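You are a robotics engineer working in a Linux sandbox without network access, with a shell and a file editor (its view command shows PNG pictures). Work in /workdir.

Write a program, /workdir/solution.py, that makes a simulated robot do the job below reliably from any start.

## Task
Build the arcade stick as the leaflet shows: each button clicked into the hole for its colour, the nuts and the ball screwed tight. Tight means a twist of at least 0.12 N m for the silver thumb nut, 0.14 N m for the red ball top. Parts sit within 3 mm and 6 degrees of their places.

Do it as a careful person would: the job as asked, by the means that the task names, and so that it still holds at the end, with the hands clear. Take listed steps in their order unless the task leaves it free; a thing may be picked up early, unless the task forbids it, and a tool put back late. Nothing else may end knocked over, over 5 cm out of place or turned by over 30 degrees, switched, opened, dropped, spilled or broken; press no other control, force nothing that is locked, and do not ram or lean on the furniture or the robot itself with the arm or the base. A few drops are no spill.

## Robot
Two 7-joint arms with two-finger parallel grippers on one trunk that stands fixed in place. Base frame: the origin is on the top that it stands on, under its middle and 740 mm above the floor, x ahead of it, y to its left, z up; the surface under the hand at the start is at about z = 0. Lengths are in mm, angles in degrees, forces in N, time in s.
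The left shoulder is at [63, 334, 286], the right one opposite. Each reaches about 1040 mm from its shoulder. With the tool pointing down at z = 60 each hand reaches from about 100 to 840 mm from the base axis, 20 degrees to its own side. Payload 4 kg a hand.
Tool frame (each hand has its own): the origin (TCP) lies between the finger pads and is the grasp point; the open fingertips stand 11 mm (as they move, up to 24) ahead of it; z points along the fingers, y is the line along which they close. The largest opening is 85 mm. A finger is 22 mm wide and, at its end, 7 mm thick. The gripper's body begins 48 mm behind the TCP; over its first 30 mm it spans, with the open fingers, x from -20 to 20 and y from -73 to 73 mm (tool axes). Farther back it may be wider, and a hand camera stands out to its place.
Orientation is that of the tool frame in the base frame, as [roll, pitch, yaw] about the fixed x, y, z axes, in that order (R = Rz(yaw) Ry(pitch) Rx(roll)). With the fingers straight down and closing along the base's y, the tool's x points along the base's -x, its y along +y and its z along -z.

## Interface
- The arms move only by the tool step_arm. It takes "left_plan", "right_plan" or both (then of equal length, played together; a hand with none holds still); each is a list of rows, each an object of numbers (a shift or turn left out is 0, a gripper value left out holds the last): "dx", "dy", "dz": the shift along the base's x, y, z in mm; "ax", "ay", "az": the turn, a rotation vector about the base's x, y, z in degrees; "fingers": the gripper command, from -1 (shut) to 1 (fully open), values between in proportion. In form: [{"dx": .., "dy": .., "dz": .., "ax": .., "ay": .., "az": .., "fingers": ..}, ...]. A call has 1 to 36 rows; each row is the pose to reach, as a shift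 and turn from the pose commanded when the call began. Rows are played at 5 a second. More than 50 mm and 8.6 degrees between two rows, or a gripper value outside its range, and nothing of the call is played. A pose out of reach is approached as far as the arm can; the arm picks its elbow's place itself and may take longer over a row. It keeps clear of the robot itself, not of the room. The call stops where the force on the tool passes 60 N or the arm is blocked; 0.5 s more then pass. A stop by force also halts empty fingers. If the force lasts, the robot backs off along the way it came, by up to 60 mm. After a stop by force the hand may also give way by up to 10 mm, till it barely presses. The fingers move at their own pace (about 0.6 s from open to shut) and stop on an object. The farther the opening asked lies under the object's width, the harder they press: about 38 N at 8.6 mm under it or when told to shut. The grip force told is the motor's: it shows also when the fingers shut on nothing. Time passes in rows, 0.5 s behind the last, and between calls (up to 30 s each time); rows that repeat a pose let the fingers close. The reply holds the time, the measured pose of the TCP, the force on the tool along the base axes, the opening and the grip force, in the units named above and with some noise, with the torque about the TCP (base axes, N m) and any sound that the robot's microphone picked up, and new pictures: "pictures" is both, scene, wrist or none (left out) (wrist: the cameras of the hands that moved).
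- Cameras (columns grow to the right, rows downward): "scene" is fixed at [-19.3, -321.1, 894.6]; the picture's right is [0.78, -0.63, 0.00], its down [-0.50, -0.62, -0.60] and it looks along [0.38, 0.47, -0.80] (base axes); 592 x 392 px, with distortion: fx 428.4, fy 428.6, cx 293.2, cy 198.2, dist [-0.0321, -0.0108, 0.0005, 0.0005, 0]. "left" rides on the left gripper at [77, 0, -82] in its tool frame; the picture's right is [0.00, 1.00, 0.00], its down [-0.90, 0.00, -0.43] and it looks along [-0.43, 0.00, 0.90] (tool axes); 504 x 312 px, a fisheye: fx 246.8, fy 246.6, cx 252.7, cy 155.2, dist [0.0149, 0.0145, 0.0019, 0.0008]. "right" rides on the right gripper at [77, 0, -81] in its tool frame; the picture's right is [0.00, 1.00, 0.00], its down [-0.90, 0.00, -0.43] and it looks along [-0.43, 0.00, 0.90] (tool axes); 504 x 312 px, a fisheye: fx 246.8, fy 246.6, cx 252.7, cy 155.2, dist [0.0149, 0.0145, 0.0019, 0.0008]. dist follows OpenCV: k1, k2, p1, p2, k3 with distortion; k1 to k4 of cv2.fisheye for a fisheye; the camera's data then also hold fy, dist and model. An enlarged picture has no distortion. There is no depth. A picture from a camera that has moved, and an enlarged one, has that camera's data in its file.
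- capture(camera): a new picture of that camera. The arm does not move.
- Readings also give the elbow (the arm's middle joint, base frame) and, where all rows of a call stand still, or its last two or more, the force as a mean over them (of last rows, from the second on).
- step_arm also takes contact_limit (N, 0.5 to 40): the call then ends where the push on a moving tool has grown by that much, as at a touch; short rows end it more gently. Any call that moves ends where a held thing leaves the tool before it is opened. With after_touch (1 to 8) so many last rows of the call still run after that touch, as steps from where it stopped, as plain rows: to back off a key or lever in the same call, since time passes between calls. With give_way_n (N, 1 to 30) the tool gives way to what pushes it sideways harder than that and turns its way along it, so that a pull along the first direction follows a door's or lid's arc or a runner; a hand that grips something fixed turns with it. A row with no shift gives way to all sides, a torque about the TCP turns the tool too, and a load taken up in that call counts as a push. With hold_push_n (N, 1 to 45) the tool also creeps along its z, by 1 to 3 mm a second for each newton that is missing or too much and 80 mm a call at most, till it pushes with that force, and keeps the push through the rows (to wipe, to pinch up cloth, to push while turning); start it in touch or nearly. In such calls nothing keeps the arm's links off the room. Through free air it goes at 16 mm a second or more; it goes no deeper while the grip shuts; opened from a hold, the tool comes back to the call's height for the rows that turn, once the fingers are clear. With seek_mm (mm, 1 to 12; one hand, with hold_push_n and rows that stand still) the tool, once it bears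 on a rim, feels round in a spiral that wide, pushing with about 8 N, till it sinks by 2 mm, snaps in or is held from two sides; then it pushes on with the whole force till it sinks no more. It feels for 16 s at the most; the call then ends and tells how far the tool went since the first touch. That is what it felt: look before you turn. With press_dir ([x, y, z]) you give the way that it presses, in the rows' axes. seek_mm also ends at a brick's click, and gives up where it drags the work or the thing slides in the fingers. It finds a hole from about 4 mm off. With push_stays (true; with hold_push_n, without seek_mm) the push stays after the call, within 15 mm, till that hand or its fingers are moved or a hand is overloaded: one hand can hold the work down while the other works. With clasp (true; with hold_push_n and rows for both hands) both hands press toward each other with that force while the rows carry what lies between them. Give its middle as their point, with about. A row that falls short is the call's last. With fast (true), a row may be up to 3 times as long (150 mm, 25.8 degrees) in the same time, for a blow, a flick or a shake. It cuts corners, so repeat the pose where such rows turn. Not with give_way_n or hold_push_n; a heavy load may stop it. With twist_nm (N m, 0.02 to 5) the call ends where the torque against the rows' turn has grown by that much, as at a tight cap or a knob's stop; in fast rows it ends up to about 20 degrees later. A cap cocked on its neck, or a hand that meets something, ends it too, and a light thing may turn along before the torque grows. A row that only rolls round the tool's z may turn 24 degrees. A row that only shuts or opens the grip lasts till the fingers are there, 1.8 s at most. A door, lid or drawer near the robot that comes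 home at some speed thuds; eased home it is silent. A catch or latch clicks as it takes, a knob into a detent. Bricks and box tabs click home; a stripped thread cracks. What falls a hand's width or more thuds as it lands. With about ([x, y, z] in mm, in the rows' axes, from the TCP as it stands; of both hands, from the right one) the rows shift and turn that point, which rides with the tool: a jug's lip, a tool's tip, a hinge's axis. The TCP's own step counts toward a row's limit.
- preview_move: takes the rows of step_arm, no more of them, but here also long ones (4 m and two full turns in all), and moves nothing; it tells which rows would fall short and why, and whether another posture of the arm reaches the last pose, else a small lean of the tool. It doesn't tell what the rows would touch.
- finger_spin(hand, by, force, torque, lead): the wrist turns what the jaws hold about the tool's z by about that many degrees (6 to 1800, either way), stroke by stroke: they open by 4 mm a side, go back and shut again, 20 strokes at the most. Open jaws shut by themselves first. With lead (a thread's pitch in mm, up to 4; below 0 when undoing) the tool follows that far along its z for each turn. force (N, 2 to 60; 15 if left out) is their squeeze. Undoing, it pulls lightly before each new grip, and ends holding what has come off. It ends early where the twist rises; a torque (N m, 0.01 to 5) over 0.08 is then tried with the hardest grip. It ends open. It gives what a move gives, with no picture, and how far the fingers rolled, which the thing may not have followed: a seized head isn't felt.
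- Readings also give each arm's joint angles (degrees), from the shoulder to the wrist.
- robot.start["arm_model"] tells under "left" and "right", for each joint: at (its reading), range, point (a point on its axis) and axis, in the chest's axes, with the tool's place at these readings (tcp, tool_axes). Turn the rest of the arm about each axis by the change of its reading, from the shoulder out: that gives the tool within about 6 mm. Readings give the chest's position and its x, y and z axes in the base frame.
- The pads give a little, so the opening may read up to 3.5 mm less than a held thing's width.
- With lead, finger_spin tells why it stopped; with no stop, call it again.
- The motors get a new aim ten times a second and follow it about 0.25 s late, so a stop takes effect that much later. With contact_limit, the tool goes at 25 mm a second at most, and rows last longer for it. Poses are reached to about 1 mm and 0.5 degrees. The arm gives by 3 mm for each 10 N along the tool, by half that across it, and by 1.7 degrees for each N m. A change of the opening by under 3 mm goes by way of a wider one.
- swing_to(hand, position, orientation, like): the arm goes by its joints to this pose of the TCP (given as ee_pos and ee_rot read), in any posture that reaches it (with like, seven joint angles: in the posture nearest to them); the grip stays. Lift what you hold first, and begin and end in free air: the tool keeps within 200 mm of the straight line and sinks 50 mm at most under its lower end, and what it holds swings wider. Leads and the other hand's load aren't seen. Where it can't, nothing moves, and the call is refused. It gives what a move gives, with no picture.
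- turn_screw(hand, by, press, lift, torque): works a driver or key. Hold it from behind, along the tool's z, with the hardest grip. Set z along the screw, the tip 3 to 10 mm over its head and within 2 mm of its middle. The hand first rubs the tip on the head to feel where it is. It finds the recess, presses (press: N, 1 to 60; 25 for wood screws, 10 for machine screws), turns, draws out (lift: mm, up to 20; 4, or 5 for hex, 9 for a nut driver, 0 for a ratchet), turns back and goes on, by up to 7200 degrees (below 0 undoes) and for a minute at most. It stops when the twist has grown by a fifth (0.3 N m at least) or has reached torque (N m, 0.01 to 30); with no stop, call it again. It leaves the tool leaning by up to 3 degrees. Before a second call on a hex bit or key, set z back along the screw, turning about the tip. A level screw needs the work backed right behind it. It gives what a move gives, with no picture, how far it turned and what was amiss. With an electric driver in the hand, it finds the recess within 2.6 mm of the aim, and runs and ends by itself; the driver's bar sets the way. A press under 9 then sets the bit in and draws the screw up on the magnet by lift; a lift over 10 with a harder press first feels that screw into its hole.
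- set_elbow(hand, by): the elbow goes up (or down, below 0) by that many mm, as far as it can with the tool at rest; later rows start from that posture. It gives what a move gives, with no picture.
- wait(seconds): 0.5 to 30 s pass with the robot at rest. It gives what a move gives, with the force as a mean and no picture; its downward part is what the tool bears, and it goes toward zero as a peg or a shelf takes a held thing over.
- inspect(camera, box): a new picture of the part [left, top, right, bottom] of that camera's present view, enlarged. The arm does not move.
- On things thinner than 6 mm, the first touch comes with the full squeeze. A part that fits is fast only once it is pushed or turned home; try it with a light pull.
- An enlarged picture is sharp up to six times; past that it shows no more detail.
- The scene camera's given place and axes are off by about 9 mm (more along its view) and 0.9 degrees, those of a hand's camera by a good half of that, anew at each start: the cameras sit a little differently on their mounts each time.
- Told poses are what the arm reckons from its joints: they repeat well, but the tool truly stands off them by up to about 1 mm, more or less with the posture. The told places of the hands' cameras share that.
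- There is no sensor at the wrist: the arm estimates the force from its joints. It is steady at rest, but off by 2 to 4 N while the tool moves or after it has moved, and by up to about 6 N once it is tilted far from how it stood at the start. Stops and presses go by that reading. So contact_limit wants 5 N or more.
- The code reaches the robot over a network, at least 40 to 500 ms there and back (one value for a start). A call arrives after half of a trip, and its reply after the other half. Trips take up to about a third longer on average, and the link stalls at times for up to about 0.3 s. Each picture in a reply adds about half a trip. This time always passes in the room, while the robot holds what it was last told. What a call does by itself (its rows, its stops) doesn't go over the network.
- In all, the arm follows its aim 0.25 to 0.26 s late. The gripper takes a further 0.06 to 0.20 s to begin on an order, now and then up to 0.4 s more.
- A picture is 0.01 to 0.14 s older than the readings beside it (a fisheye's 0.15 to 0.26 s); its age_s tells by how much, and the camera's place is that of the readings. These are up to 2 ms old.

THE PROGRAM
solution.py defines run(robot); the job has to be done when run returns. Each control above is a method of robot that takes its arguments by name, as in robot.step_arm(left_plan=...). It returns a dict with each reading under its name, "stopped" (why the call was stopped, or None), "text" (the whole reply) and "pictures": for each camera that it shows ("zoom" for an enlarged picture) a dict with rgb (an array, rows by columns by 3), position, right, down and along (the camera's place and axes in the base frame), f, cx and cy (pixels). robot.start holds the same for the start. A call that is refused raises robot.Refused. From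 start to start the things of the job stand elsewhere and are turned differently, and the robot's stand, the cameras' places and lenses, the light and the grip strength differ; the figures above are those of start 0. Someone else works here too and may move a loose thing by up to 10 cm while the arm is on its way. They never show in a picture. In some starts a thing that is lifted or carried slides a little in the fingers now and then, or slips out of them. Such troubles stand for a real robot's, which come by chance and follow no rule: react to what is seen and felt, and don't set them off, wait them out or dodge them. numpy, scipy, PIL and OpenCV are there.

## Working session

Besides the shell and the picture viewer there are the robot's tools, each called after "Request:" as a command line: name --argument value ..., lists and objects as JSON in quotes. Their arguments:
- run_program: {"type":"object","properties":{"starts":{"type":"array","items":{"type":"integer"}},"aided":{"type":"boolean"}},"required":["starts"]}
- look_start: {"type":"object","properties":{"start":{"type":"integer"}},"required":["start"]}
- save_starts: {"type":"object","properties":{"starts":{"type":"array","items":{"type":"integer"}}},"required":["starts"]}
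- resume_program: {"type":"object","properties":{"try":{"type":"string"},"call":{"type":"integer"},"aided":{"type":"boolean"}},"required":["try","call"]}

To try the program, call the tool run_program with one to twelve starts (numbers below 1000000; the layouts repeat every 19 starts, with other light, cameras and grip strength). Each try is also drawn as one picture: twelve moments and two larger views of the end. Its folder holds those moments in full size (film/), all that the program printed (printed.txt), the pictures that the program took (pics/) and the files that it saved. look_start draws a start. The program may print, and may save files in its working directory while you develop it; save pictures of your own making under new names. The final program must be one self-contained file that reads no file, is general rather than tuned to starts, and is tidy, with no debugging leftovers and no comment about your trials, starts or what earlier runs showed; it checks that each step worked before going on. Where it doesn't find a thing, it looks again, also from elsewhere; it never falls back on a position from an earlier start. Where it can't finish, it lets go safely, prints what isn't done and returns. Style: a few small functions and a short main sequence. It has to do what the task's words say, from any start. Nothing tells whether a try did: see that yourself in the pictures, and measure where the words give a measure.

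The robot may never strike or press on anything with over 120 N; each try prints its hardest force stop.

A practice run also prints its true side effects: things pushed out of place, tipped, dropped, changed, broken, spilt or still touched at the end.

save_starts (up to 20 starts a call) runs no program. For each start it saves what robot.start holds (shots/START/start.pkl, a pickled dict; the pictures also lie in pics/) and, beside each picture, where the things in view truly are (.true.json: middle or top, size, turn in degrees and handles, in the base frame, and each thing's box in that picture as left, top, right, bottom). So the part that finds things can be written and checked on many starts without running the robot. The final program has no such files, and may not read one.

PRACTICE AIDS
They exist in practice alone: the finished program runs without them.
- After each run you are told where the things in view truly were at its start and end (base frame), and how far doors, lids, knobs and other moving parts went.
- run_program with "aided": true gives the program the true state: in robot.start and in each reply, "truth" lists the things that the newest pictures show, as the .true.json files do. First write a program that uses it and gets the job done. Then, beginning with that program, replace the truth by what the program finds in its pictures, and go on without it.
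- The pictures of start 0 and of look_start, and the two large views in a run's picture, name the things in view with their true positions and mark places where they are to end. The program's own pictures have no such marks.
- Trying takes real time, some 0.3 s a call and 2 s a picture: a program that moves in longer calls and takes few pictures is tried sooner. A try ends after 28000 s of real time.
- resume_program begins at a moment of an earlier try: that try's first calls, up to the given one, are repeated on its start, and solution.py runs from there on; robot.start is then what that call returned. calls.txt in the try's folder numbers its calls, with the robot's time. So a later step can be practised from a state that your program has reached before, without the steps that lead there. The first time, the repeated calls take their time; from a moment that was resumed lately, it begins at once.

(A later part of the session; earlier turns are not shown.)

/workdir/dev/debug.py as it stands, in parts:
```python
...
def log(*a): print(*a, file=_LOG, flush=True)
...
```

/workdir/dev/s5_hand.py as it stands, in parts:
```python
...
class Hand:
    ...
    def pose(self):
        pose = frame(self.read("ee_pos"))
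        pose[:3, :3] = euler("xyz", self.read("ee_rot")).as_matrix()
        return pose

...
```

```bash
cd /workdir; tail -1 runs/017_*/log.txt | grep real; cat > dev/lg.sh <<'EOF'
#!/bin/bash
# usage: lg.sh run from to [grep pattern]   (call numbers)
f=$(ls -d /workdir/runs/$1* | head -1)/log.txt
awk -v a=$2 -v b=$3 '/^#[0-9]+/{n=substr($1,2)+0} n>=a&&n<=b' $f | sed -E "s/, /,/g; s/; the commanded pose is now the measured one//; s/<fit_one//; s/<mount_panel//; s/ +/ /g; s/ t [0-9.]+//; s/ e \[[^]]*\] j3 [-0-9]+//" | grep -E "${4:-.}" | cut -c1-${W:-220}
EOF
dev/lg.sh 017_start19 0 150 | grep -v "survey"
```

```text
#1 swing<stand_ready r [359.6,-199.9,379.9] [-179.8,0.1,170.0] F [0.7,-0.7,-0.3] w 85.3 0.2 j7 146 
#2 swing<stand_ready l [360.1,199.9,380.0] [-179.9,-0.2,171.9] F [-1.7,-0.9,0.6] w 85.3 0.0 j7 166 
#14 swing<stand_ready<call_up r [359.7,-199.9,380.3] [-179.8,-0.1,-85.4] F [1.1,-0.4,0.0] w 85.3 0.0 j7 -109 
#16 swing<stand_ready<call_up l [359.7,200.5,380.3] [180.0,0.0,171.6] F [-2.4,-0.5,1.1] w 85.3 0.1 j7 165 
 search_plate find_plates [330.97 386.5 18. 0. ] s0.62
 search_plate find_plates [325.08 378.7 18. 0. ] s0.92
 search_plate find_plates [326.61 379.01 18. 0. ] s0.74
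 search_plate find_plates [325.29 378.57 18. 0. ] s0.91
 search_plate find_plates [327.2 378.31 18. 0. ] s0.90
 search_plate find_plates [285.98 142.76 20. -92. ] s0.83
 search_plate find_plates [275.27 140.43 20. -92. ] s0.89
 search_plate find_plates [277.85 126.35 20. -92. ] s0.90
 search_plate find_plates [271.86 133.42 20. -88. ] s0.91
 search_plate find_plates [275.55 143.94 20. -88. ] s0.77
 search_plate find_plates [271.03 133.77 20. -88. ] s0.89
 search_plate find_plates [272.42 134.82 20. -88. ] s0.78
#27 swing<travel<view_from l [315.2,378.9,217.8] [179.9,0.0,-94.1] F [-1.9,-2.5,3.0] w 85.3 0.2 j7 105 
#28 shot 10 view_from<views_round<calibrate
#29 swing<travel<view_from l [385.6,378.9,158.0] [-179.7,0.1,-19.9] F [-1.6,-3.3,-0.7] w 85.3 0.0 j7 35 
#30 shot 11 view_from<views_round<calibrate
#31 swing<travel<view_from l [324.8,378.6,217.8] [-180.0,-0.2,45.8] F [-2.0,-1.5,1.0] w 85.3 0.1 j7 -35 
#32 shot 12 view_from<views_round<calibrate
#33 swing<travel<view_from l [385.2,378.7,168.0] [-179.8,0.1,119.6] F [-2.7,-3.1,0.4] w 85.3 0.0 j7 -104 
#34 shot 13 view_from<views_round<calibrate
 fit_mount calibrate [326.84 383.67 18. 0. 0. -0.01] q1.00 mount [-0.03 4.67 6.05 -0.01 -0.04 -0.12]
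#35 swing<travel<view_from l [272.3,113.6,231.7] [-179.9,0.0,-15.6] F [-2.0,-1.6,0.9] w 85.3 0.1 j7 -30 
#36 shot 14 view_from<views_round<measure_case
#37 swing<travel<view_from l [272.3,113.3,251.8] [180.0,-0.2,-115.4] F [-2.2,-2.4,0.4] w 85.3 0.1 j7 70 
#38 shot 15 view_from<views_round<measure_case
 search_near measure_case [271.86 145.42 52. -89. ] s0.90
 search_near measure_case [264.66 65.12 52. 91. ] s0.55
 align measure_case [271.82 143.55 52. 0. 0. -89.9 ] q0.94 d[ 1.86 -0.07 -0.9 ]
 align measure_case [271.7 143.63 52. 0. 0. -89.99] q0.74 d[-0.08 -0.12 -0.09]
#39 swing<travel<pick_panel l [326.2,375.1,169.7] [179.8,-0.1,-37.0] F [-2.4,-2.6,1.2] w 85.3 0.1 j7 51 
#40 descend<pick_panel l [327.5,376.0,75.3] [-179.7,-0.1,-37.1] F [-0.8,-2.7,1.2] w 59.2 0.1 j7 60 
#41 shot 16 panel_in_sight<pick_panel
 align panel_in_sight<pick_panel [326.46 383.21 18. 0. 0. 0.02] q0.96 d[-0.38 -0.46 0.03]
#42 descend<pick_panel l [326.8,374.4,43.5] [-179.8,0.0,-37.1] F [-2.9,-2.8,0.5] w 59.2 0.0 j7 62 
#43 descend<pick_panel l [326.6,374.1,30.3] [-179.8,0.0,-37.1] F [-1.8,-2.9,1.9] w 59.2 0.1 j7 63 
#44 grip<pick_panel l [326.9,374.3,30.7] [-179.8,0.0,-37.0] F [-2.1,-3.0,1.5] w 44.7 28.5 j7 63 
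#45 rise<pick_panel l [326.3,374.4,45.5] [-179.7,-0.1,-37.1] F [-1.8,-2.3,-2.0] w 44.7 28.6 j7 62 
#46 rise<pick_panel l [326.1,375.1,170.8] [179.9,0.3,-37.1] F [-2.1,-1.3,-0.5] w 44.7 28.4 j7 50 
#47 swing<travel<seat_panel l [262.5,143.2,170.1] [-179.9,-0.1,-127.0] F [-3.0,-2.4,-0.9] w 44.7 27.7 j7 84 
#48 shot 17 panel_in_sight<seat_panel
 align panel_in_sight<seat_panel [270.41 143.29 157.29 0.08 0.09 -89.82] q0.91 d[ 0.35 -0.97 -0.09 0.14 0.13 0.17]
#49 seat_panel l [263.9,143.8,119.3] [-179.8,-0.1,-126.9] F [-2.3,-1.1,-1.1] w 44.7 28.3 j7 83 
#50 descend<seat_panel l [263.8,143.4,88.2] [-179.9,-0.1,-127.4] F [-2.5,-3.3,0.3] w 44.7 28.4 j7 83 
#51 shot 18 panel_in_sight<seat_panel
 align panel_in_sight<seat_panel [271.68 143.09 75.46 0.07 0.03 -90.28] q0.93 d[ 0.35 -0.02 0.07 0.03 -0.04 -0.06]
#52 descend<seat_panel l [264.4,143.7,82.2] [-179.8,-0.1,-127.4] F [-1.7,-2.3,-1.8] w 44.7 28.1 j7 83 
#53 seat_panel l [263.8,143.7,64.8] [-179.8,0.0,-126.9] F [-2.1,-2.6,1.6] w 44.7 27.8 j7 82 STOP stopped in row 11 (left hand): the force on the tool changed by as much as was asked; the commanded pose now lies on the ro
#54 shot 19 panel_in_sight<seat_panel
 align panel_in_sight<seat_panel [272.01 143.41 51.67 0.18 -0.09 -89.83] q0.94 d[ 0.05 0.3 -0.41 0.01 -0.02 -0.06]
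 lies_on seat_panel True [ 0.22 0.31 -0.33 0.17 0.06 0.16]
#55 grip<release l [263.7,143.6,64.7] [-179.9,-0.1,-126.9] F [-1.3,-2.1,1.5] w 60.0 0.0 j7 82 
#56 rise l [263.9,143.1,80.3] [-179.8,-0.1,-126.9] F [-0.4,-2.3,0.7] w 60.0 0.0 j7 82 
#57 rise l [263.3,144.2,170.7] [-179.7,-0.1,-126.9] F [-3.4,-0.5,1.9] w 60.0 0.0 j7 84 
#58 grip<rise l [263.2,144.0,170.4] [-179.8,-0.1,-126.9] F [-3.4,-1.2,1.7] w 85.3 0.1 j7 84 
#59 shot 20 check_panel
 align check_panel [272.09 143.72 52. 0. 0. -89.81] q1.00 d[-0.09 0.38 0.19]
#60 swing<stand_ready<call_up l [360.2,200.2,380.6] [-179.9,-0.2,-108.0] F [-2.5,-2.0,0.8] w 85.3 0.1 j7 85 
#61 swing<call_up<travel l [475.9,271.9,720.5] [-135.4,-3.5,-94.4] F [-1.1,-3.7,-0.7] w 85.3 0.0 j7 85 
#62 swing<stand_ready<call_up r [360.1,-199.8,380.1] [-179.9,-0.1,-85.6] F [-0.3,-0.3,-0.4] w 85.3 0.0 j7 -109 
#63 swing<travel<view_from r [359.5,140.5,170.2] [180.0,-0.2,-47.3] F [0.5,-1.4,0.8] w 85.3 0.1 j7 -105 
#64 swing<travel<view_from r [211.5,143.1,252.7] [180.0,0.2,-33.0] F [1.3,0.0,-0.5] w 85.3 0.0 j7 -105 
#65 shot 21 view_from<views_round<calibrate
#66 swing<travel<view_from r [332.8,143.9,191.9] [179.8,0.2,24.9] F [0.9,-0.5,0.6] w 85.3 0.1 j7 -36 
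#67 shot 22 view_from<views_round<calibrate
#68 swing<travel<view_from r [221.8,143.8,252.3] [-180.0,0.2,106.2] F [0.4,0.0,-0.1] w 85.3 0.1 j7 34 
#69 shot 23 view_from<views_round<calibrate
#70 swing<travel<view_from r [332.1,144.2,201.4] [-179.9,0.0,165.3] F [1.3,-1.3,0.1] w 85.3 0.1 j7 104 
#71 shot 24 view_from<views_round<calibrate
 fit_mount calibrate [272. 144.46 52. 0. 0. -89.82] q0.94 mount [-0.03 1.65 -3.63 -0.26 -0.27 -0.34]
 STOCK 19 bla(416,195,0) dus(464,-70,14) blu(111,78,0) bla(465,126,0) thu(438,65,0) gre(410,2,0) yel(519,-182,0) blu(281,-35,0) sle(246,-97,0) gre(365,-98,0) red(342,-23,0) bla(110,206,0) thu(419,138,0) thu(444,255,0) ba
== PICK thumb nut [438.5 65. 0. ] right 0
#72 swing<travel<approach r [438.3,64.6,169.9] [-179.9,0.1,166.3] F [0.3,0.7,-0.5] w 85.3 0.0 j7 119 
#74 descend<pick<pick r [438.7,65.1,71.3] [-179.8,0.0,166.3] F [2.1,0.4,1.1] w 33.6 0.1 j7 118 
#75 shot 25 pick<pick
 search_near pinpoint<pick [437.5 66. 0. 0. ] s0.91
 align pinpoint<pick [437.8 66.3 0. 0. 0. 0. ] q0.64 d[0.3 0.3]
#76 descend<pick<pick r [437.2,66.7,42.9] [179.8,-0.3,166.3] F [0.3,-0.9,-0.3] w 33.6 0.0 j7 119 
#77 descend<pick<pick r [437.8,66.3,25.3] [179.8,-0.3,166.3] F [-0.2,-0.3,0.3] w 33.6 0.0 j7 119 
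#78 grip<pick<pick r [438.5,67.0,26.2] [-179.9,0.1,166.3] F [0.2,-0.1,2.0] w 20.0 28.6 j7 118 
#79 rise<pick<pick r [437.6,67.1,40.9] [-179.9,0.1,166.3] F [0.1,-0.5,0.3] w 20.0 28.8 j7 118 
#80 rise<pick<pick r [437.9,66.4,170.8] [-179.9,0.1,166.3] F [0.5,-0.3,0.8] w 20.0 29.2 j7 119 
#81 swing<travel<approach r [200.2,254.7,169.1] [-180.0,0.0,-118.8] F [0.8,-1.0,-0.3] w 19.7 28.9 j7 163 
#83 shot 26 check_load<insert
 align check_load<insert [199.69 255.3 143.8 0. 0. 61.2 ] q0.46 d[0.15 0.73]
#84 shot 27 check_panel<insert
 align check_panel<insert [271.43 145.01 52. -0. -0. -90.1 ] q0.91 d[-1.3 -0.65 -0.29]
#85 descend<lower<insert r [201.5,255.2,94.9] [180.0,-0.1,-118.3] F [0.4,-1.2,-0.4] w 19.7 29.1 j7 163 
#86 lower<insert r [201.9,255.8,88.0] [180.0,-0.1,-118.3] F [1.0,-0.4,0.7] w 19.7 28.6 j7 164 STOP stopped in row 6 (right hand): the force on the tool changed by as much as was asked; the commanded pose now lies on the 
#87 press<lower<insert r [198.9,252.9,81.9] [-179.6,1.0,-118.5] F [-0.1,0.7,-0.6] w 19.7 28.6 j7 162 STOP stopped in row 3 (right hand): it sank and bears again,or is held from two sides {'the right tool went since the f
 lower insert thumb nut True off [-2.22 -2.64 0.1 ]
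#88 grip<release<insert r [199.0,252.8,81.8] [-179.6,0.9,-118.5] F [0.4,0.0,-0.4] w 26.4 0.0 j7 162 
#89 rise<insert r [198.8,252.5,97.4] [-179.6,1.0,-118.5] F [-0.2,0.0,-0.3] w 26.4 0.1 j7 162 
#90 rise<insert r [198.9,251.8,169.7] [-179.6,1.0,-118.5] F [-0.4,-0.4,-1.4] w 26.4 0.0 j7 162 
#91 grip<rise<insert r [199.1,252.2,169.9] [-179.6,0.9,-118.5] F [-0.1,0.0,-1.0] w 85.3 0.1 j7 162 
#92 shot 28 is_fitted<insert
 search_near is_fitted<insert [199.12 254.63 56.5 -90.1 ] s0.78
== PICK thumb nut [419. 138.5 0. ] right 0
#93 swing<travel<approach r [418.8,138.1,169.7] [179.8,0.2,-142.6] F [0.9,0.2,-0.4] w 85.3 0.1 j7 164 
#95 descend<pick<pick r [419.1,139.1,71.8] [179.9,-0.1,-142.5] F [0.7,0.6,0.6] w 33.1 0.1 j7 163 
#96 shot 29 pick<pick
 search_near pinpoint<pick [418. 138.5 0. 0. ] s0.90
 align pinpoint<pick [418.32 138.8 0. 0. 0. 0. ] q0.64 d[0.32 0.3 ]
#97 descend<pick<pick r [418.5,138.8,43.1] [-180.0,-0.1,-142.5] F [0.0,-0.8,0.5] w 33.1 0.0 j7 164 
#98 descend<pick<pick r [418.8,138.8,25.8] [179.9,-0.1,-142.6] F [0.6,0.0,-0.3] w 33.1 0.0 j7 164 
#99 grip<pick<pick r [418.4,138.9,25.6] [-179.7,-0.1,-142.3] F [0.4,-0.2,-0.9] w 19.1 29.3 j7 164 
#100 rise<pick<pick r [418.7,139.1,40.9] [-179.7,0.0,-142.3] F [0.0,-0.6,-0.5] w 19.1 28.5 j7 164 
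#101 rise<pick<pick r [418.5,138.7,170.6] [-179.7,-0.1,-142.3] F [-0.5,-0.5,-0.7] w 19.1 28.8 j7 164 
#102 swing<travel<approach r [342.6,256.0,169.8] [179.9,-0.1,-145.7] F [1.3,-0.8,0.0] w 19.1 28.7 j7 149 
#104 shot 30 check_load<insert
 align check_load<insert [341.35 256.74 144. 0. 0. 34.3 ] q0.47 d[-0.23 1.27]
#105 shot 31 check_panel<insert
 align check_panel<insert [271.4 145.24 52. 0. 0. -89.73] q0.89 d[-0.23 -0.03 0.37]
#106 descend<lower<insert r [343.1,255.9,94.4] [179.9,0.0,-145.7] F [0.1,0.7,-0.4] w 19.1 28.7 j7 149 
#107 lower<insert r [343.3,255.9,87.6] [179.9,-0.1,-145.7] F [-0.8,0.2,-0.2] w 19.1 29.0 j7 149 STOP stopped in row 6 (right hand): the force on the tool changed by as much as was asked; the commanded pose now lies on th
#108 press<lower<insert r [341.2,254.4,82.3] [179.8,0.3,-145.7] F [0.3,0.1,-0.1] w 19.1 28.6 j7 148 STOP stopped in row 3 (right hand): it sank and bears again,or is held from two sides {'the right tool went since the fi
 lower insert thumb nut True off [-1.86 -1.45 -0. ]
#109 grip<release<insert r [341.2,254.4,82.3] [179.8,0.3,-145.7] F [0.2,-0.4,-0.9] w 26.4 0.0 j7 148 
#110 rise<insert r [341.3,254.2,97.3] [179.8,0.3,-145.7] F [0.8,0.3,-1.6] w 26.4 0.1 j7 148 
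#111 rise<insert r [341.0,254.2,169.5] [179.8,0.3,-145.7] F [-0.4,-0.5,-1.6] w 26.4 0.2 j7 148 
#112 grip<rise<insert r [341.2,254.4,170.0] [179.8,0.3,-145.7] F [-0.2,-0.5,-0.4] w 85.3 0.1 j7 148 
#113 shot 32 is_fitted<insert
 search_near is_fitted<insert [340.87 255.58 56.5 -89.73] s0.86
== PICK thumb nut [444.5 255.5 0. ] right 0
#114 swing<travel<approach r [444.8,255.3,170.1] [-180.0,-0.1,-168.1] F [0.1,-0.2,-0.9] w 85.3 0.0 j7 135 
#116 descend<pick<pick r [444.3,255.2,71.7] [-179.9,-0.1,-168.5] F [0.8,-0.3,0.0] w 33.6 0.1 j7 134 
#117 shot 33 pick<pick
 search_near pinpoint<pick [443.5 256.5 0. 0. ] s0.83
 align pinpoint<pick [444.18 256.66 0. 0. 0. 0. ] q0.64 d[0.68 0.16]
#118 descend<pick<pick r [443.7,256.7,42.3] [-180.0,-0.2,-168.5] F [0.6,-0.3,-0.4] w 33.6 0.1 j7 135 
#119 descend<pick<pick r [443.9,256.6,25.7] [179.8,0.3,-168.5] F [-0.6,-0.2,-0.5] w 33.6 0.1 j7 135 
#120 grip<pick<pick r [443.7,256.7,25.9] [179.8,0.3,-168.5] F [-0.6,-0.3,-0.6] w 19.7 28.8 j7 135 
#121 rise<pick<pick r [444.1,256.6,40.4] [179.9,0.3,-168.5] F [1.1,-0.6,-0.7] w 19.7 29.1 j7 135 
#122 rise<pick<pick r [444.1,256.9,170.4] [179.8,0.3,-168.5] F [0.7,-0.3,0.6] w 19.7 28.8 j7 135 
#123 swing<travel<approach r [201.1,33.6,169.9] [180.0,-0.2,68.9] F [0.8,-1.5,-0.2] w 19.1 28.7 j7 0 
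#125 shot 34 check_load<insert
 align check_load<insert [ 198.69 33.45 144.2 -0. -0. -111.1 ] q0.35 d[ 0.95 -2.19]
#126 shot 35 check_panel<insert
 align check_panel<insert [271.63 144.58 52. 0. 0. -89.64] q0.88 d[0.66 0.22 0.09]
#127 descend<lower<insert r [203.4,33.7,94.2] [180.0,-0.1,68.9] F [0.4,-0.6,-0.8] w 19.1 29.1 j7 0 
#128 lower<insert r [203.7,33.2,84.8] [-179.8,0.3,68.9] F [0.0,-0.3,0.5] w 19.1 28.5 j7 1 STOP stopped in row 6 (right hand): the force on the tool changed by as much as was asked; the commanded pose now lies on the row'
#129 press<lower<insert r [200.9,33.7,79.3] [179.9,0.3,68.8] F [0.8,-0.4,1.4] w 19.1 28.9 j7 -1 STOP stopped in row 3 (right hand): it sank and bears again,or is held from two sides {'the right tool went since the first 
 lower insert thumb nut True off [-2.87 0.34 -2.9 ]
#130 grip<release<insert r [200.9,33.7,79.2] [179.9,0.3,68.8] F [0.5,-0.5,1.0] w 26.4 0.0 j7 -1 
#131 rise<insert r [200.8,33.4,94.9] [179.9,0.2,68.8] F [-0.7,-0.9,-0.2] w 26.4 0.0 j7 -1 
#132 rise<insert r [201.0,33.5,170.3] [179.9,0.2,68.8] F [1.2,-0.9,-1.3] w 26.4 0.0 j7 -1 
#133 grip<rise<insert r [201.1,33.8,170.0] [179.9,0.3,68.8] F [1.1,-0.5,-1.0] w 85.3 0.1 j7 -1 
#134 shot 36 is_fitted<insert
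 search_near is_fitted<insert [200.33 33.13 56.5 -89.64] s0.80
== PICK thumb nut [488. 393.5 0. ] left 0
#135 swing<stand_ready<call_up r [360.3,140.5,170.1] [179.9,0.0,57.2] F [0.4,-0.2,0.7] w 85.3 0.1 j7 0 
#136 swing<stand_ready<call_up r [359.8,-200.2,379.7] [-179.9,0.0,23.4] F [0.4,-1.3,0.9] w 85.3 0.1 j7 0 
#137 swing<call_up<travel r [476.4,-272.1,721.3] [-180.0,-45.0,8.0] F [1.2,-0.1,1.0] w 85.3 0.1 j7 0 
#138 swing<stand_ready<call_up l [359.9,199.7,380.1] [-180.0,0.3,-108.7] F [-0.6,-3.1,0.4] w 85.3 0.0 j7 85 
#139 swing<travel<approach l [359.7,340.2,259.5] [179.9,0.0,-11.3] F [-2.6,-2.2,1.3] w 85.3 0.1 j7 14 
#140 swing<travel<approach l [488.4,393.9,169.3] [180.0,0.1,4.7] F [-1.1,-2.9,0.4] w 85.3 0.0 j7 13 
#142 descend<pick<pick l [487.7,393.3,72.4] [-179.9,0.0,4.7] F [-1.5,-2.5,1.4] w 33.6 0.1 j7 16 
#143 shot 37 pick<pick
 search_near pinpoint<pick [489. 393.5 0. 0. ] s0.87
 align pinpoint<pick [488.84 393.8 0. 0. 0. 0. ] q0.71 d[-0.16 0.3 ]
#144 descend<pick<pick l [487.9,393.3,43.1] [-179.9,0.0,4.7] F [-3.3,-2.8,1.9] w 33.6 0.2 j7 17 
#145 descend<pick<pick l [488.7,394.1,26.2] [-179.9,0.0,4.7] F [-2.6,-2.4,1.5] w 33.6 0.0 j7 18 
#146 grip<pick<pick l [488.7,394.1,26.3] [-179.9,0.0,4.7] F [-2.6,-2.4,1.3] w 0.0 23.5 j7 18 
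#147 grip<release<pick l [488.7,394.1,26.3] [-179.9,0.0,4.7] F [-2.7,-2.5,1.3] w 33.9 0.2 j7 18 
!! SETBACK pick<pick the fingers did not close on a thumb nut
#148 rise<free_hands l [489.0,393.3,41.4] [-179.9,-0.1,4.6] F [-3.6,-2.7,1.4] w 33.9 0.2 j7 17 
#149 rise<free_hands l [488.6,393.3,170.5] [-179.9,-0.1,4.7] F [-3.0,-1.5,2.0] w 33.9 0.1 j7 12 
#150 grip<release<free_hands l [488.5,393.8,170.5] [-179.9,-0.1,4.7] F [-2.8,-1.3,1.9] w 85.3 0.0 j7 12 tail: option used in invalid context -- 1
```

```bash
cd /workdir; W=170 dev/lg.sh 017_start19 151 400 "==|!!|STOCK|align check_load|pinpoint|STOP|grip<pick|approach|shot.*(pick|load)" | sed -E 's/STOP stopped in row ([0-9]+) \([a-z ]+\):/STOP \1/' | head -90; for d in runs/017*; do tail -n1 $d/log.txt; done
```

```text
 STOCK 16 bla(416,195,0) dus(464,-70,14) blu(111,78,0) bla(465,126,0) gre(410,2,0) yel(519,-182,0) blu(281,-35,0) sle(246,-97,0) gre(365,-98,0) red(342,-23,0) bla(110,206
== PICK thumb nut [449. 345.5 0. ] left 1
#157 swing<travel<approach l [448.6,345.3,170.0] [-179.8,0.1,94.8] F [-3.0,-1.5,1.3] w 85.3 0.0 j7 -87 
#160 shot 41 pick<pick
 search_near pinpoint<pick [450. 346.5 0. 0. ] s0.85
 align pinpoint<pick [449.69 345.94 0. 0. 0. 0. ] q0.67 d[-0.31 -0.56]
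#162 descend<pick<pick l [450.5,346.1,31.3] [179.8,-0.2,94.7] F [-1.1,-2.2,2.7] w 33.6 0.1 j7 -84 STOP 5 the force on the tool changed by as m
!! SETBACK descend<pick<pick the left hand met something on its way down
 STOCK 16 bla(416,195,0) dus(464,-70,14) blu(111,78,0) bla(465,126,0) gre(410,2,0) yel(519,-182,0) blu(281,-35,0) sle(246,-97,0) gre(365,-98,0) red(342,-23,0) bla(110,206
== PICK thumb nut [449. 345.5 0. ] left 2
#173 swing<travel<approach l [449.7,345.5,169.5] [-180.0,0.1,124.8] F [-1.7,-1.7,0.5] w 85.3 0.1 j7 -117 
#176 shot 45 pick<pick
 search_near pinpoint<pick [449. 345.5 0. 0. ] s0.81
 align pinpoint<pick [449.77 346.15 0. 0. 0. 0. ] q0.65 d[0.77 0.65]
#179 grip<pick<pick l [449.7,346.1,26.0] [-180.0,0.1,124.7] F [-2.6,-0.9,2.1] w 20.0 29.1 j7 -111 
#182 swing<travel<approach l [420.0,280.2,170.5] [-179.8,-0.2,141.8] F [-2.5,-3.2,0.6] w 20.0 28.3 j7 -148 
#183 swing<travel<approach l [343.4,33.8,170.2] [179.9,0.0,103.6] F [-2.8,-2.6,1.5] w 20.0 28.8 j7 -150 
#185 shot 46 check_load<insert
 align check_load<insert [343.34 33.38 144.1 0. 0. -76.4 ] q0.45 d[ 0.45 -0.21]
== PICK black button [416. 195.5 0. ] left 0
#194 swing<travel<approach l [415.5,195.6,170.1] [-179.8,0.2,129.4] F [-2.5,-2.4,1.8] w 85.3 0.2 j7 -148 
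#197 shot 49 pick<pick
 search_near pinpoint<pick [415. 195.5 0. 0. ] s0.70
 align pinpoint<pick [415.56 195. 0. 0. 0. 0. ] q0.81 d[ 0.56 -0.5 ]
#200 grip<pick<pick l [415.9,194.7,52.7] [180.0,-0.4,129.3] F [-1.6,-2.5,2.8] w 18.8 28.7 j7 -147 
#203 swing<travel<approach l [332.8,204.2,170.1] [-179.8,-0.3,140.0] F [-1.8,-2.2,1.7] w 18.8 28.6 j7 -164 
#205 shot 50 check_load<insert
 align check_load<insert [331.79 204.11 117.9 0. 0. -40. ] q0.61 d[-0.46 -0.54]
#208 lower<insert l [334.0,204.5,80.9] [179.7,0.2,140.5] F [-2.9,-2.3,2.8] w 18.8 29.0 j7 -158 STOP 13 the force on the tool changed by as muc
== PICK black button [465.5 126.5 0. ] left 0
#215 swing<travel<approach l [420.0,160.2,170.0] [179.8,0.2,-162.4] F [-1.9,-3.2,0.8] w 85.3 0.0 j7 136 
#216 swing<travel<approach l [460.8,125.9,170.1] [-179.9,12.1,-176.7] F [-2.9,-3.0,1.1] w 85.3 0.1 j7 138 
#219 shot 53 pick<pick
 search_near pinpoint<pick [464.5 125.5 0. 0. ] s0.69
 align pinpoint<pick [465.15 125.77 0. 0. 0. 0. ] q0.69 d[0.65 0.27]
#222 grip<pick<pick l [460.2,125.3,53.5] [179.7,11.8,-176.7] F [-1.9,-2.5,0.5] w 18.3 28.2 j7 134 
#225 swing<travel<approach l [328.4,162.7,169.7] [179.8,12.0,-166.3] F [-1.0,-3.7,0.2] w 18.3 28.9 j7 113 
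#227 shot 54 check_load<insert
 align check_load<insert [333.82 164.32 116.32 0. 0. 13.74] q0.52 d[0.5 0.1]
#230 lower<insert l [327.0,163.0,85.4] [179.9,12.0,-166.2] F [-4.9,-2.1,11.5] w 0.0 19.3 j7 102 STOP 13 the force on the tool changed by as mu
#231 press<lower<insert l [325.7,161.3,85.4] [-179.8,12.4,-166.1] F [-0.2,-3.6,2.2] w 0.0 23.4 j7 100 STOP 3 the held thing left the tool {'th
#236 swing<travel<approach l [328.6,164.5,169.6] [-179.9,11.8,179.0] F [-1.6,-2.8,0.0] w 0.0 23.7 j7 133 
!! SETBACK check_load<insert the black button slipped out of the fingers
 STOCK 13 dus(464,-70,14) blu(111,78,0) gre(410,2,0) yel(519,-182,0) blu(281,-35,0) sle(246,-97,0) gre(365,-98,0) red(342,-23,0) bla(110,206,0) bal(464,-119,0) yel(159,-9
== PICK black button [221. -19. 0.] left 1
#246 swing<travel<approach l [221.8,-14.1,170.3] [179.8,11.9,84.9] F [-3.0,-2.1,0.4] w 85.3 0.1 j7 -134 
#249 shot 59 pick<pick
 search_near pinpoint<pick [220. -21. 0. 0.] s0.67
 align pinpoint<pick [220.33 -20.55 0. 0. 0. 0. ] q0.60 d[0.33 0.45]
#252 grip<pick<pick l [220.3,-15.7,53.5] [-180.0,12.0,84.9] F [-3.3,-2.4,1.9] w 18.3 29.1 j7 -126 
#255 swing<travel<approach l [331.3,168.1,170.3] [-179.9,12.1,133.8] F [-2.8,-2.2,1.8] w 18.3 28.9 j7 -154 
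#257 shot 60 check_load<insert
 align check_load<insert [333.7 164.85 116.91 0. 0. -46.22] q0.57 d[-0.82 -0.43]
#259 descend<lower<insert l [331.8,167.2,114.9] [180.0,12.0,133.7] F [-2.6,-3.1,2.8] w 18.3 29.1 j7 -148 STOP 12 the force on the tool changed
!! SETBACK descend<lower<insert the left hand met something on its way down
#262 swing<travel<approach l [433.1,233.0,169.4] [-180.0,12.0,135.0] F [-3.6,-2.4,0.9] w 18.3 28.4 j7 -133 
#265 put_down<free_hands l [432.0,233.5,53.6] [-180.0,12.0,134.9] F [-3.5,-1.4,1.2] w 18.3 28.6 j7 -125 STOP 10 the force on the tool changed 
== PICK black button [435. 230. 0.] left 2
#271 swing<travel<approach l [360.6,220.1,169.5] [-179.8,-0.1,-154.9] F [-2.3,-1.3,1.6] w 84.7 0.1 j7 134 
#272 swing<travel<approach l [435.0,230.0,169.6] [-179.8,-0.2,-150.0] F [-2.3,-2.0,1.0] w 84.7 0.0 j7 134 
#275 shot 62 pick<pick
 search_near pinpoint<pick [434. 231. 0. 0.] s0.77
 align pinpoint<pick [434.54 230.69 0. 0. 0. 0. ] q0.69 d[ 0.54 -0.31]
#278 grip<pick<pick l [434.2,230.8,53.4] [179.8,0.0,-149.6] F [-2.9,-3.2,2.8] w 18.8 28.8 j7 133 
#281 swing<travel<approach l [334.0,164.9,169.7] [179.9,-0.1,-166.0] F [-2.8,-3.9,2.3] w 18.8 28.7 j7 136 
#283 shot 63 check_load<insert
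 align check_load<insert [334.12 164.75 116.8 0. 0. 14. ] q0.64 d[ 0.52 -0.27]
#285 descend<lower<insert l [334.4,164.6,114.5] [-179.7,0.0,-166.4] F [-2.5,-1.5,3.7] w 18.8 29.0 j7 136 STOP 12 the force on the tool changed
!! SETBACK descend<lower<insert the left hand met something on its way down
#288 swing<travel<approach l [434.1,230.4,170.1] [179.9,0.0,-150.1] F [-2.8,-1.5,0.7] w 18.8 29.0 j7 135 
#291 put_down<free_hands l [435.1,230.1,52.9] [179.9,-0.1,-150.1] F [-3.0,-3.0,2.5] w 18.8 28.5 j7 133 STOP 9 the force on the tool changed by
== PICK black button [435. 230. 0.] left 3
#297 swing<travel<approach l [435.5,230.2,169.6] [-179.9,0.1,-150.1] F [-3.6,-2.7,1.6] w 85.3 0.1 j7 134 
#300 shot 65 pick<pick
 search_near pinpoint<pick [436. 230. 0. 0.] s0.79
 align pinpoint<pick [435.62 229.95 0. 0. 0. 0. ] q0.68 d[-0.38 -0.05]
#303 grip<pick<pick l [435.5,229.3,53.1] [-179.9,0.0,-150.1] F [-1.4,-3.1,2.5] w 18.8 29.0 j7 134 
#306 swing<travel<approach l [333.6,164.4,169.8] [-180.0,0.1,-166.2] F [-2.9,-2.4,1.1] w 18.8 28.6 j7 136 
#308 shot 66 check_load<insert
 align check_load<insert [333.63 164.86 116.7 0. 0. 13.8 ] q0.64 d[-0.47 0.44]
#310 descend<lower<insert l [333.6,164.6,114.5] [179.9,0.0,-166.1] F [-2.6,-2.6,3.3] w 18.8 29.3 j7 136 STOP 12 the force on the tool changed 
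!! SETBACK descend<lower<insert the left hand met something on its way down
#313 swing<travel<approach l [435.2,230.2,169.5] [179.8,0.1,-164.8] F [-1.8,-3.0,0.5] w 18.8 29.1 j7 149 
#316 put_down<free_hands l [435.1,229.7,53.0] [-179.7,-0.1,-165.2] F [-3.2,-1.5,2.5] w 18.8 28.8 j7 148 STOP 10 the force on the tool changed 
== PICK black button [435. 230. 0.] left 4
#322 swing<travel<approach l [434.7,230.1,169.7] [179.9,-0.2,-135.1] F [-3.2,-2.7,2.0] w 85.3 0.0 j7 121 
#325 shot 68 pick<pick
 search_near pinpoint<pick [435. 230. 0. 0.] s0.81
 align pinpoint<pick [435.01 229.64 0. 0. 0. 0. ] q0.71 d[ 0.01 -0.36]
#328 grip<pick<pick l [435.7,229.9,52.3] [179.9,0.0,-135.0] F [-3.5,-4.0,1.1] w 18.8 28.6 j7 119 
real 931.3027427196503 cpu 58.558051362
real 1163.9279475212097 cpu 71.58141155
real 932.7985596656799 cpu 60.961384627
real 558.4592609405518 cpu 73.305390451
```

```bash
cd /workdir; cat > dev/lg.sh <<'EOF'
#!/bin/bash
# usage: lg.sh run from to [grep pattern]   (call numbers)
f=$(ls -d /workdir/runs/$1* | head -1)/log.txt
awk -v a=$2 -v b=$3 '/^#[0-9]+/{n=substr($1,2)+0} n>=a&&n<=b' $f | sed -E "s/, /,/g; s/; the commanded pose[^{]*//; s/<fit_one//; s/<mount_panel//; s/<pick<pick/<pick/; s/ +/ /g; s/ e \[[^]]*\] j3 [-0-9]+//; s/STOP stopped( in row [0-9]+)? \([a-z ]+\):/STOP/; s/the force on the tool changed by as much as was asked/touch/; s/ 0\. 0\. / /g" | grep -E "${4:-.}" | cut -c1-${W:-200}
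EOF
grep -n "SETBACK" runs/017_start20/log.txt | cut -c1-100;  grep -B14 "SETBACK swing" runs/017_start20/log.txt | sed -E "s/, /,/g; s/ e \[[^]]*\] j3 [-0-9]+//; s/<fit_one//" | grep -v "shot\|search_near" | cut -c1-190; dev/lg.sh 017_start20 0 999 "lower insert|check_load<|^#[0-9]+ (lower|press)|grip<pick|is_fitted<insert \[" | cut -c1-140 | grep -v shot
```

```text
335:!! SETBACK pick<pick<fit_one the black button is not where it was
411:!! SETBACK swing<travel<approach stopped (right hand): the held thing left the tool; the command
441:!! SETBACK swing<travel<approach stopped (left hand): the held thing left the tool; the commande
480:!! SETBACK fit_one no red button is to be seen within reach
509:!! SETBACK fit_one no red button is to be seen within reach
536:!! SETBACK fit_one no red button is to be seen within reach
== PICK red button [ 204.5 -136.     0. ] right 0
#311 swing<travel<approach r t 604.9 [480.4,139.7,259.8] [179.7,0.1,138.3] F [-0.5,-0.1,-2.2] w 85.3 0.0 j7 90  
#312 swing<travel<approach r t 609.6 [202.1,-131.6,170.1] [-179.9,11.8,113.5] F [-0.1,1.4,0.4] w 85.3 0.1 j7 40  
#314 descend<pick<pick r t 614.3 [203.0,-131.3,78.4] [-179.8,12.4,113.0] F [-1.1,1.0,2.2] w 38.9 0.0 j7 33  
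    align pinpoint<pick [ 204.13 -134.96    0.      0.      0.      0.  ] q0.60 d[0.63 0.04]
#316 descend<pick<pick r t 616.0 [202.7,-130.5,64.7] [179.8,12.0,113.2] F [-0.6,-0.5,1.6] w 38.9 0.0 j7 31  
#317 descend<pick<pick r t 617.2 [202.3,-130.3,52.7] [179.8,12.1,113.1] F [-1.6,0.2,1.8] w 38.9 0.1 j7 30  
#318 grip<pick<pick r t 618.5 [202.3,-130.4,53.0] [179.8,12.0,113.1] F [-0.8,0.0,2.4] w 24.4 38.9 j7 30  
#319 rise<pick<pick r t 619.8 [203.0,-130.4,68.3] [179.8,12.0,113.1] F [-1.9,0.1,0.3] w 24.4 38.6 j7 32  
#320 rise<pick<pick r t 621.3 [202.5,-130.5,170.8] [179.8,11.9,113.1] F [-0.2,0.9,-1.4] w 0.0 31.8 j7 39  {'heard': 'thud'}
#321 swing<travel<approach r t 622.6 [202.6,-130.3,170.3] [179.8,12.0,113.2] F [-0.2,1.1,-0.8] w 0.0 31.9 j7 39 STOP stopped (right hand): the held thing left the tool; the commanded pose is
!! SETBACK swing<travel<approach stopped (right hand): the held thing left the tool; the commanded pose is now the measured one
--
#335 swing<stand_ready<call_up l t 650.3 [359.7,200.3,380.0] [-179.8,-0.1,-106.6] F [0.6,-1.2,0.8] w 85.3 0.1 j7 83  
#336 swing<travel<approach l t 653.9 [299.8,339.8,169.8] [-179.9,0.1,-79.8] F [1.0,0.1,1.9] w 85.3 0.1 j7 82  
#337 swing<travel<approach l t 663.4 [113.2,-149.2,170.0] [179.9,11.9,20.5] F [2.6,1.8,-0.3] w 85.3 0.1 j7 -88  
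#339 descend<pick<pick l t 668.0 [113.2,-149.5,78.1] [180.0,11.9,21.0] F [0.9,-0.5,0.8] w 39.7 0.1 j7 -85  
    align pinpoint<pick [ 110.5  -152.11    0.      0.      0.      0.  ] q0.54 d[-0.   -0.11]
#341 descend<pick<pick l t 669.7 [115.2,-150.6,64.4] [179.9,11.9,21.0] F [0.6,-0.8,2.1] w 39.7 0.2 j7 -84  
#342 descend<pick<pick l t 671.0 [114.7,-150.4,53.1] [179.9,11.9,21.0] F [1.0,-2.4,2.0] w 39.7 0.0 j7 -84  
#343 grip<pick<pick l t 672.2 [115.2,-150.1,53.3] [-180.0,12.4,21.0] F [0.1,-2.3,1.2] w 24.4 39.0 j7 -83  
#344 rise<pick<pick l t 673.5 [115.5,-149.7,68.1] [-180.0,12.4,21.0] F [0.3,-1.1,-2.2] w 24.4 38.3 j7 -84  
#345 rise<pick<pick l t 675.0 [115.6,-150.3,170.3] [-180.0,12.3,21.0] F [-1.0,0.4,-1.7] w 24.4 38.9 j7 -88  
#346 swing<travel<approach l t 679.6 [299.9,340.2,170.6] [-180.0,0.0,91.1] F [0.4,0.2,-0.1] w 24.4 38.4 j7 -87  
#347 swing<travel<approach l t 681.0 [330.8,263.4,171.6] [-179.2,3.6,75.8] F [0.8,-0.8,-1.4] w 0.0 31.5 j7 -80 STOP stopped (left hand): the held thing left the tool; the commanded pose is n
!! SETBACK swing<travel<approach stopped (left hand): the held thing left the tool; the commanded pose is now the measured one
#45 grip<pick_panel l t 135.4 [390.8,332.0,31.1] [-180.0,-0.1,-35.9] F [0.8,-0.1,3.1] w 44.7 37.8 j7 42 
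#107 grip<pick r t 240.5 [514.4,17.5,26.8] [-179.7,12.2,171.9] F [-1.5,0.6,1.3] w 19.9 39.0 j7 117 
 align check_load<insert [250.71 203.36 143.09 55. ] q0.41 d[-0.47 0.05]
#115 lower<insert r t 252.8 [249.5,202.0,88.2] [-180.0,12.0,-124.5] F [-1.5,-0.4,0.4] w 19.9 39.4 j7 156 STOP touch
#116 press<lower<insert r t 259.3 [246.4,198.9,83.1] [-179.6,12.6,-124.7] F [0.1,0.9,0.5] w 19.9 38.8 j7 154 STOP it sank and bears again,or
 lower insert thumb nut True off [-2.9 -2.72 -0.42]
 search_near is_fitted<insert [250.26 204.76 56.5 -90.11] s0.79
#128 grip<pick r t 277.6 [497.4,73.3,27.0] [-180.0,12.2,-167.5] F [-0.2,-0.1,-0.2] w 19.5 39.0 j7 136 
 align check_load<insert [393.34 205.68 143.17 43.08] q0.46 d[-0.13 -0.13]
#136 lower<insert r t 289.0 [390.0,201.7,88.5] [179.9,12.4,-137.1] F [-0.9,-0.9,0.9] w 19.5 39.2 j7 157 STOP touch
#137 press<lower<insert r t 296.0 [387.3,201.1,83.2] [-179.7,12.9,-137.4] F [-1.2,0.3,1.1] w 19.5 39.0 j7 155 STOP it sank and bears again,o
 lower insert thumb nut True off [-2.37 -1.09 -0.42]
 search_near is_fitted<insert [391.44 205.57 56.5 -89.79] s0.84
#149 grip<pick r t 313.4 [500.7,129.0,26.4] [179.8,11.9,-164.1] F [0.2,0.6,0.0] w 19.5 38.7 j7 140 
 align check_load<insert [ 252.27 -16.11 143.31 -0. -0. -121.58] q0.50 d[-1.07 0.13]
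#157 lower<insert r t 331.0 [253.9,-15.9,87.6] [-179.7,12.0,58.5] F [-0.3,0.4,1.6] w 19.5 38.9 j7 0 STOP touch
#158 press<lower<insert r t 335.9 [254.1,-13.2,82.5] [179.8,11.9,58.3] F [0.2,0.6,1.7] w 19.5 38.9 j7 -1 STOP it sank and bears again,or is 
 lower insert thumb nut True off [ 0.46 1.58 -0.4 ]
 search_near is_fitted<insert [250.8 -17.53 56.5 -89.37] s0.80
#170 grip<pick r t 355.1 [465.3,143.4,26.0] [179.9,0.2,94.3] F [-1.0,0.6,0.5] w 19.9 39.0 j7 43 
 align check_load<insert [393.81 -16.49 144. -62. ] q0.46 d[-0.38 0.1 ]
#178 lower<insert r t 367.2 [393.0,-16.9,87.8] [179.9,-0.2,118.5] F [-1.4,-0.3,2.8] w 19.9 38.6 j7 75 STOP touch
#179 press<lower<insert r t 372.1 [391.9,-14.6,82.7] [-179.6,0.3,118.3] F [0.0,-1.6,1.0] w 19.9 39.0 j7 74 STOP it sank and bears again,or i
 lower insert thumb nut True off [-1.57 2.37 0.2 ]
 search_near is_fitted<insert [392.5 -15.8 56.5 -89.51] s0.83
#191 grip<pick r t 389.5 [440.9,-6.3,53.2] [179.8,0.1,144.8] F [-0.6,0.8,0.9] w 18.5 38.5 j7 103 
 align check_load<insert [384.05 155.51 117.9 41.2 ] q0.30 d[1.78 0.13]
#199 lower<insert r t 403.9 [381.9,152.6,81.3] [-179.6,0.0,-138.9] F [-0.4,0.6,2.0] w 18.5 38.8 j7 163 STOP touch{'heard': 'snap'}
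#200 press<lower<insert r t 405.2 [381.9,152.6,81.3] [-179.7,0.0,-138.9] F [-3.9,-5.5,18.3] w 18.5 38.9 j7 163 
 lower insert black button True off [0.02 0.37 1.3 ]
 search_near is_fitted<insert [383.91 154.75 52. -89.62] s0.89
#212 grip<pick r t 422.5 [449.6,217.5,52.9] [-180.0,-0.1,-155.7] F [-1.7,0.4,1.3] w 18.9 39.0 j7 149 
 align check_load<insert [382.93 115.57 118. 23.8 ] q0.43 d[-0.28 1.39]
#220 lower<insert r t 435.9 [383.3,112.9,81.0] [-179.6,-0.2,-156.2] F [-1.2,1.3,2.5] w 18.9 38.7 j7 148 STOP touch{'heard': 'snap'}
#221 press<lower<insert r t 437.1 [383.4,112.9,80.9] [-179.8,-0.2,-156.1] F [-5.7,-3.5,18.0] w 18.9 38.7 j7 149 
 lower insert black button True off [-0.74 -0.09 0.2 ]
 search_near is_fitted<insert [382.95 114.2 52. -89.54] s0.89
#233 grip<pick r t 453.3 [447.3,79.3,53.0] [-179.9,0.1,-163.2] F [-0.4,-0.2,2.8] w 18.9 39.4 j7 150 
 align check_load<insert [384.54 74.65 118.3 -8.5 ] q0.37 d[1.03 0.3 ]
#241 lower<insert r t 466.4 [382.5,73.6,80.9] [179.9,0.0,171.1] F [-1.0,1.8,1.7] w 18.9 39.1 j7 120 STOP touch{'heard': 'snap'}
#242 press<lower<insert r t 467.6 [382.6,73.7,80.8] [179.8,0.0,171.1] F [-4.6,-3.4,18.1] w 18.9 38.4 j7 120 
 lower insert black button True off [ 0.69 -0.1 0.8 ]
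 search_near is_fitted<insert [382.97 74.86 52. -89.46] s0.91
#296 grip<pick r t 571.3 [147.8,89.7,52.9] [-179.9,0.2,-56.3] F [-0.4,0.1,2.1] w 18.9 38.5 j7 -134 
 align check_load<insert [383.4 35.68 117.2 -41.7 ] q0.49 d[-1.54 0.88]
#304 lower<insert r t 593.9 [384.0,33.7,81.0] [-179.9,-0.1,138.3] F [-0.8,2.6,-0.3] w 18.9 38.9 j7 89 STOP touch{'heard': 'snap'}
#305 press<lower<insert r t 595.2 [384.0,33.7,80.9] [-180.0,-0.2,138.3] F [-4.8,-1.9,18.6] w 18.9 38.9 j7 89 
 lower insert black button True off [-0.54 1.02 0.2 ]
 search_near is_fitted<insert [384.47 35.87 52. -89.36] s0.91
#318 grip<pick r t 618.5 [202.3,-130.4,53.0] [179.8,12.0,113.1] F [-0.8,0.0,2.4] w 24.4 38.9 j7 30 
#343 grip<pick l t 672.2 [115.2,-150.1,53.3] [-180.0,12.4,21.0] F [0.1,-2.3,1.2] w 24.4 39.0 j7 -83 
```

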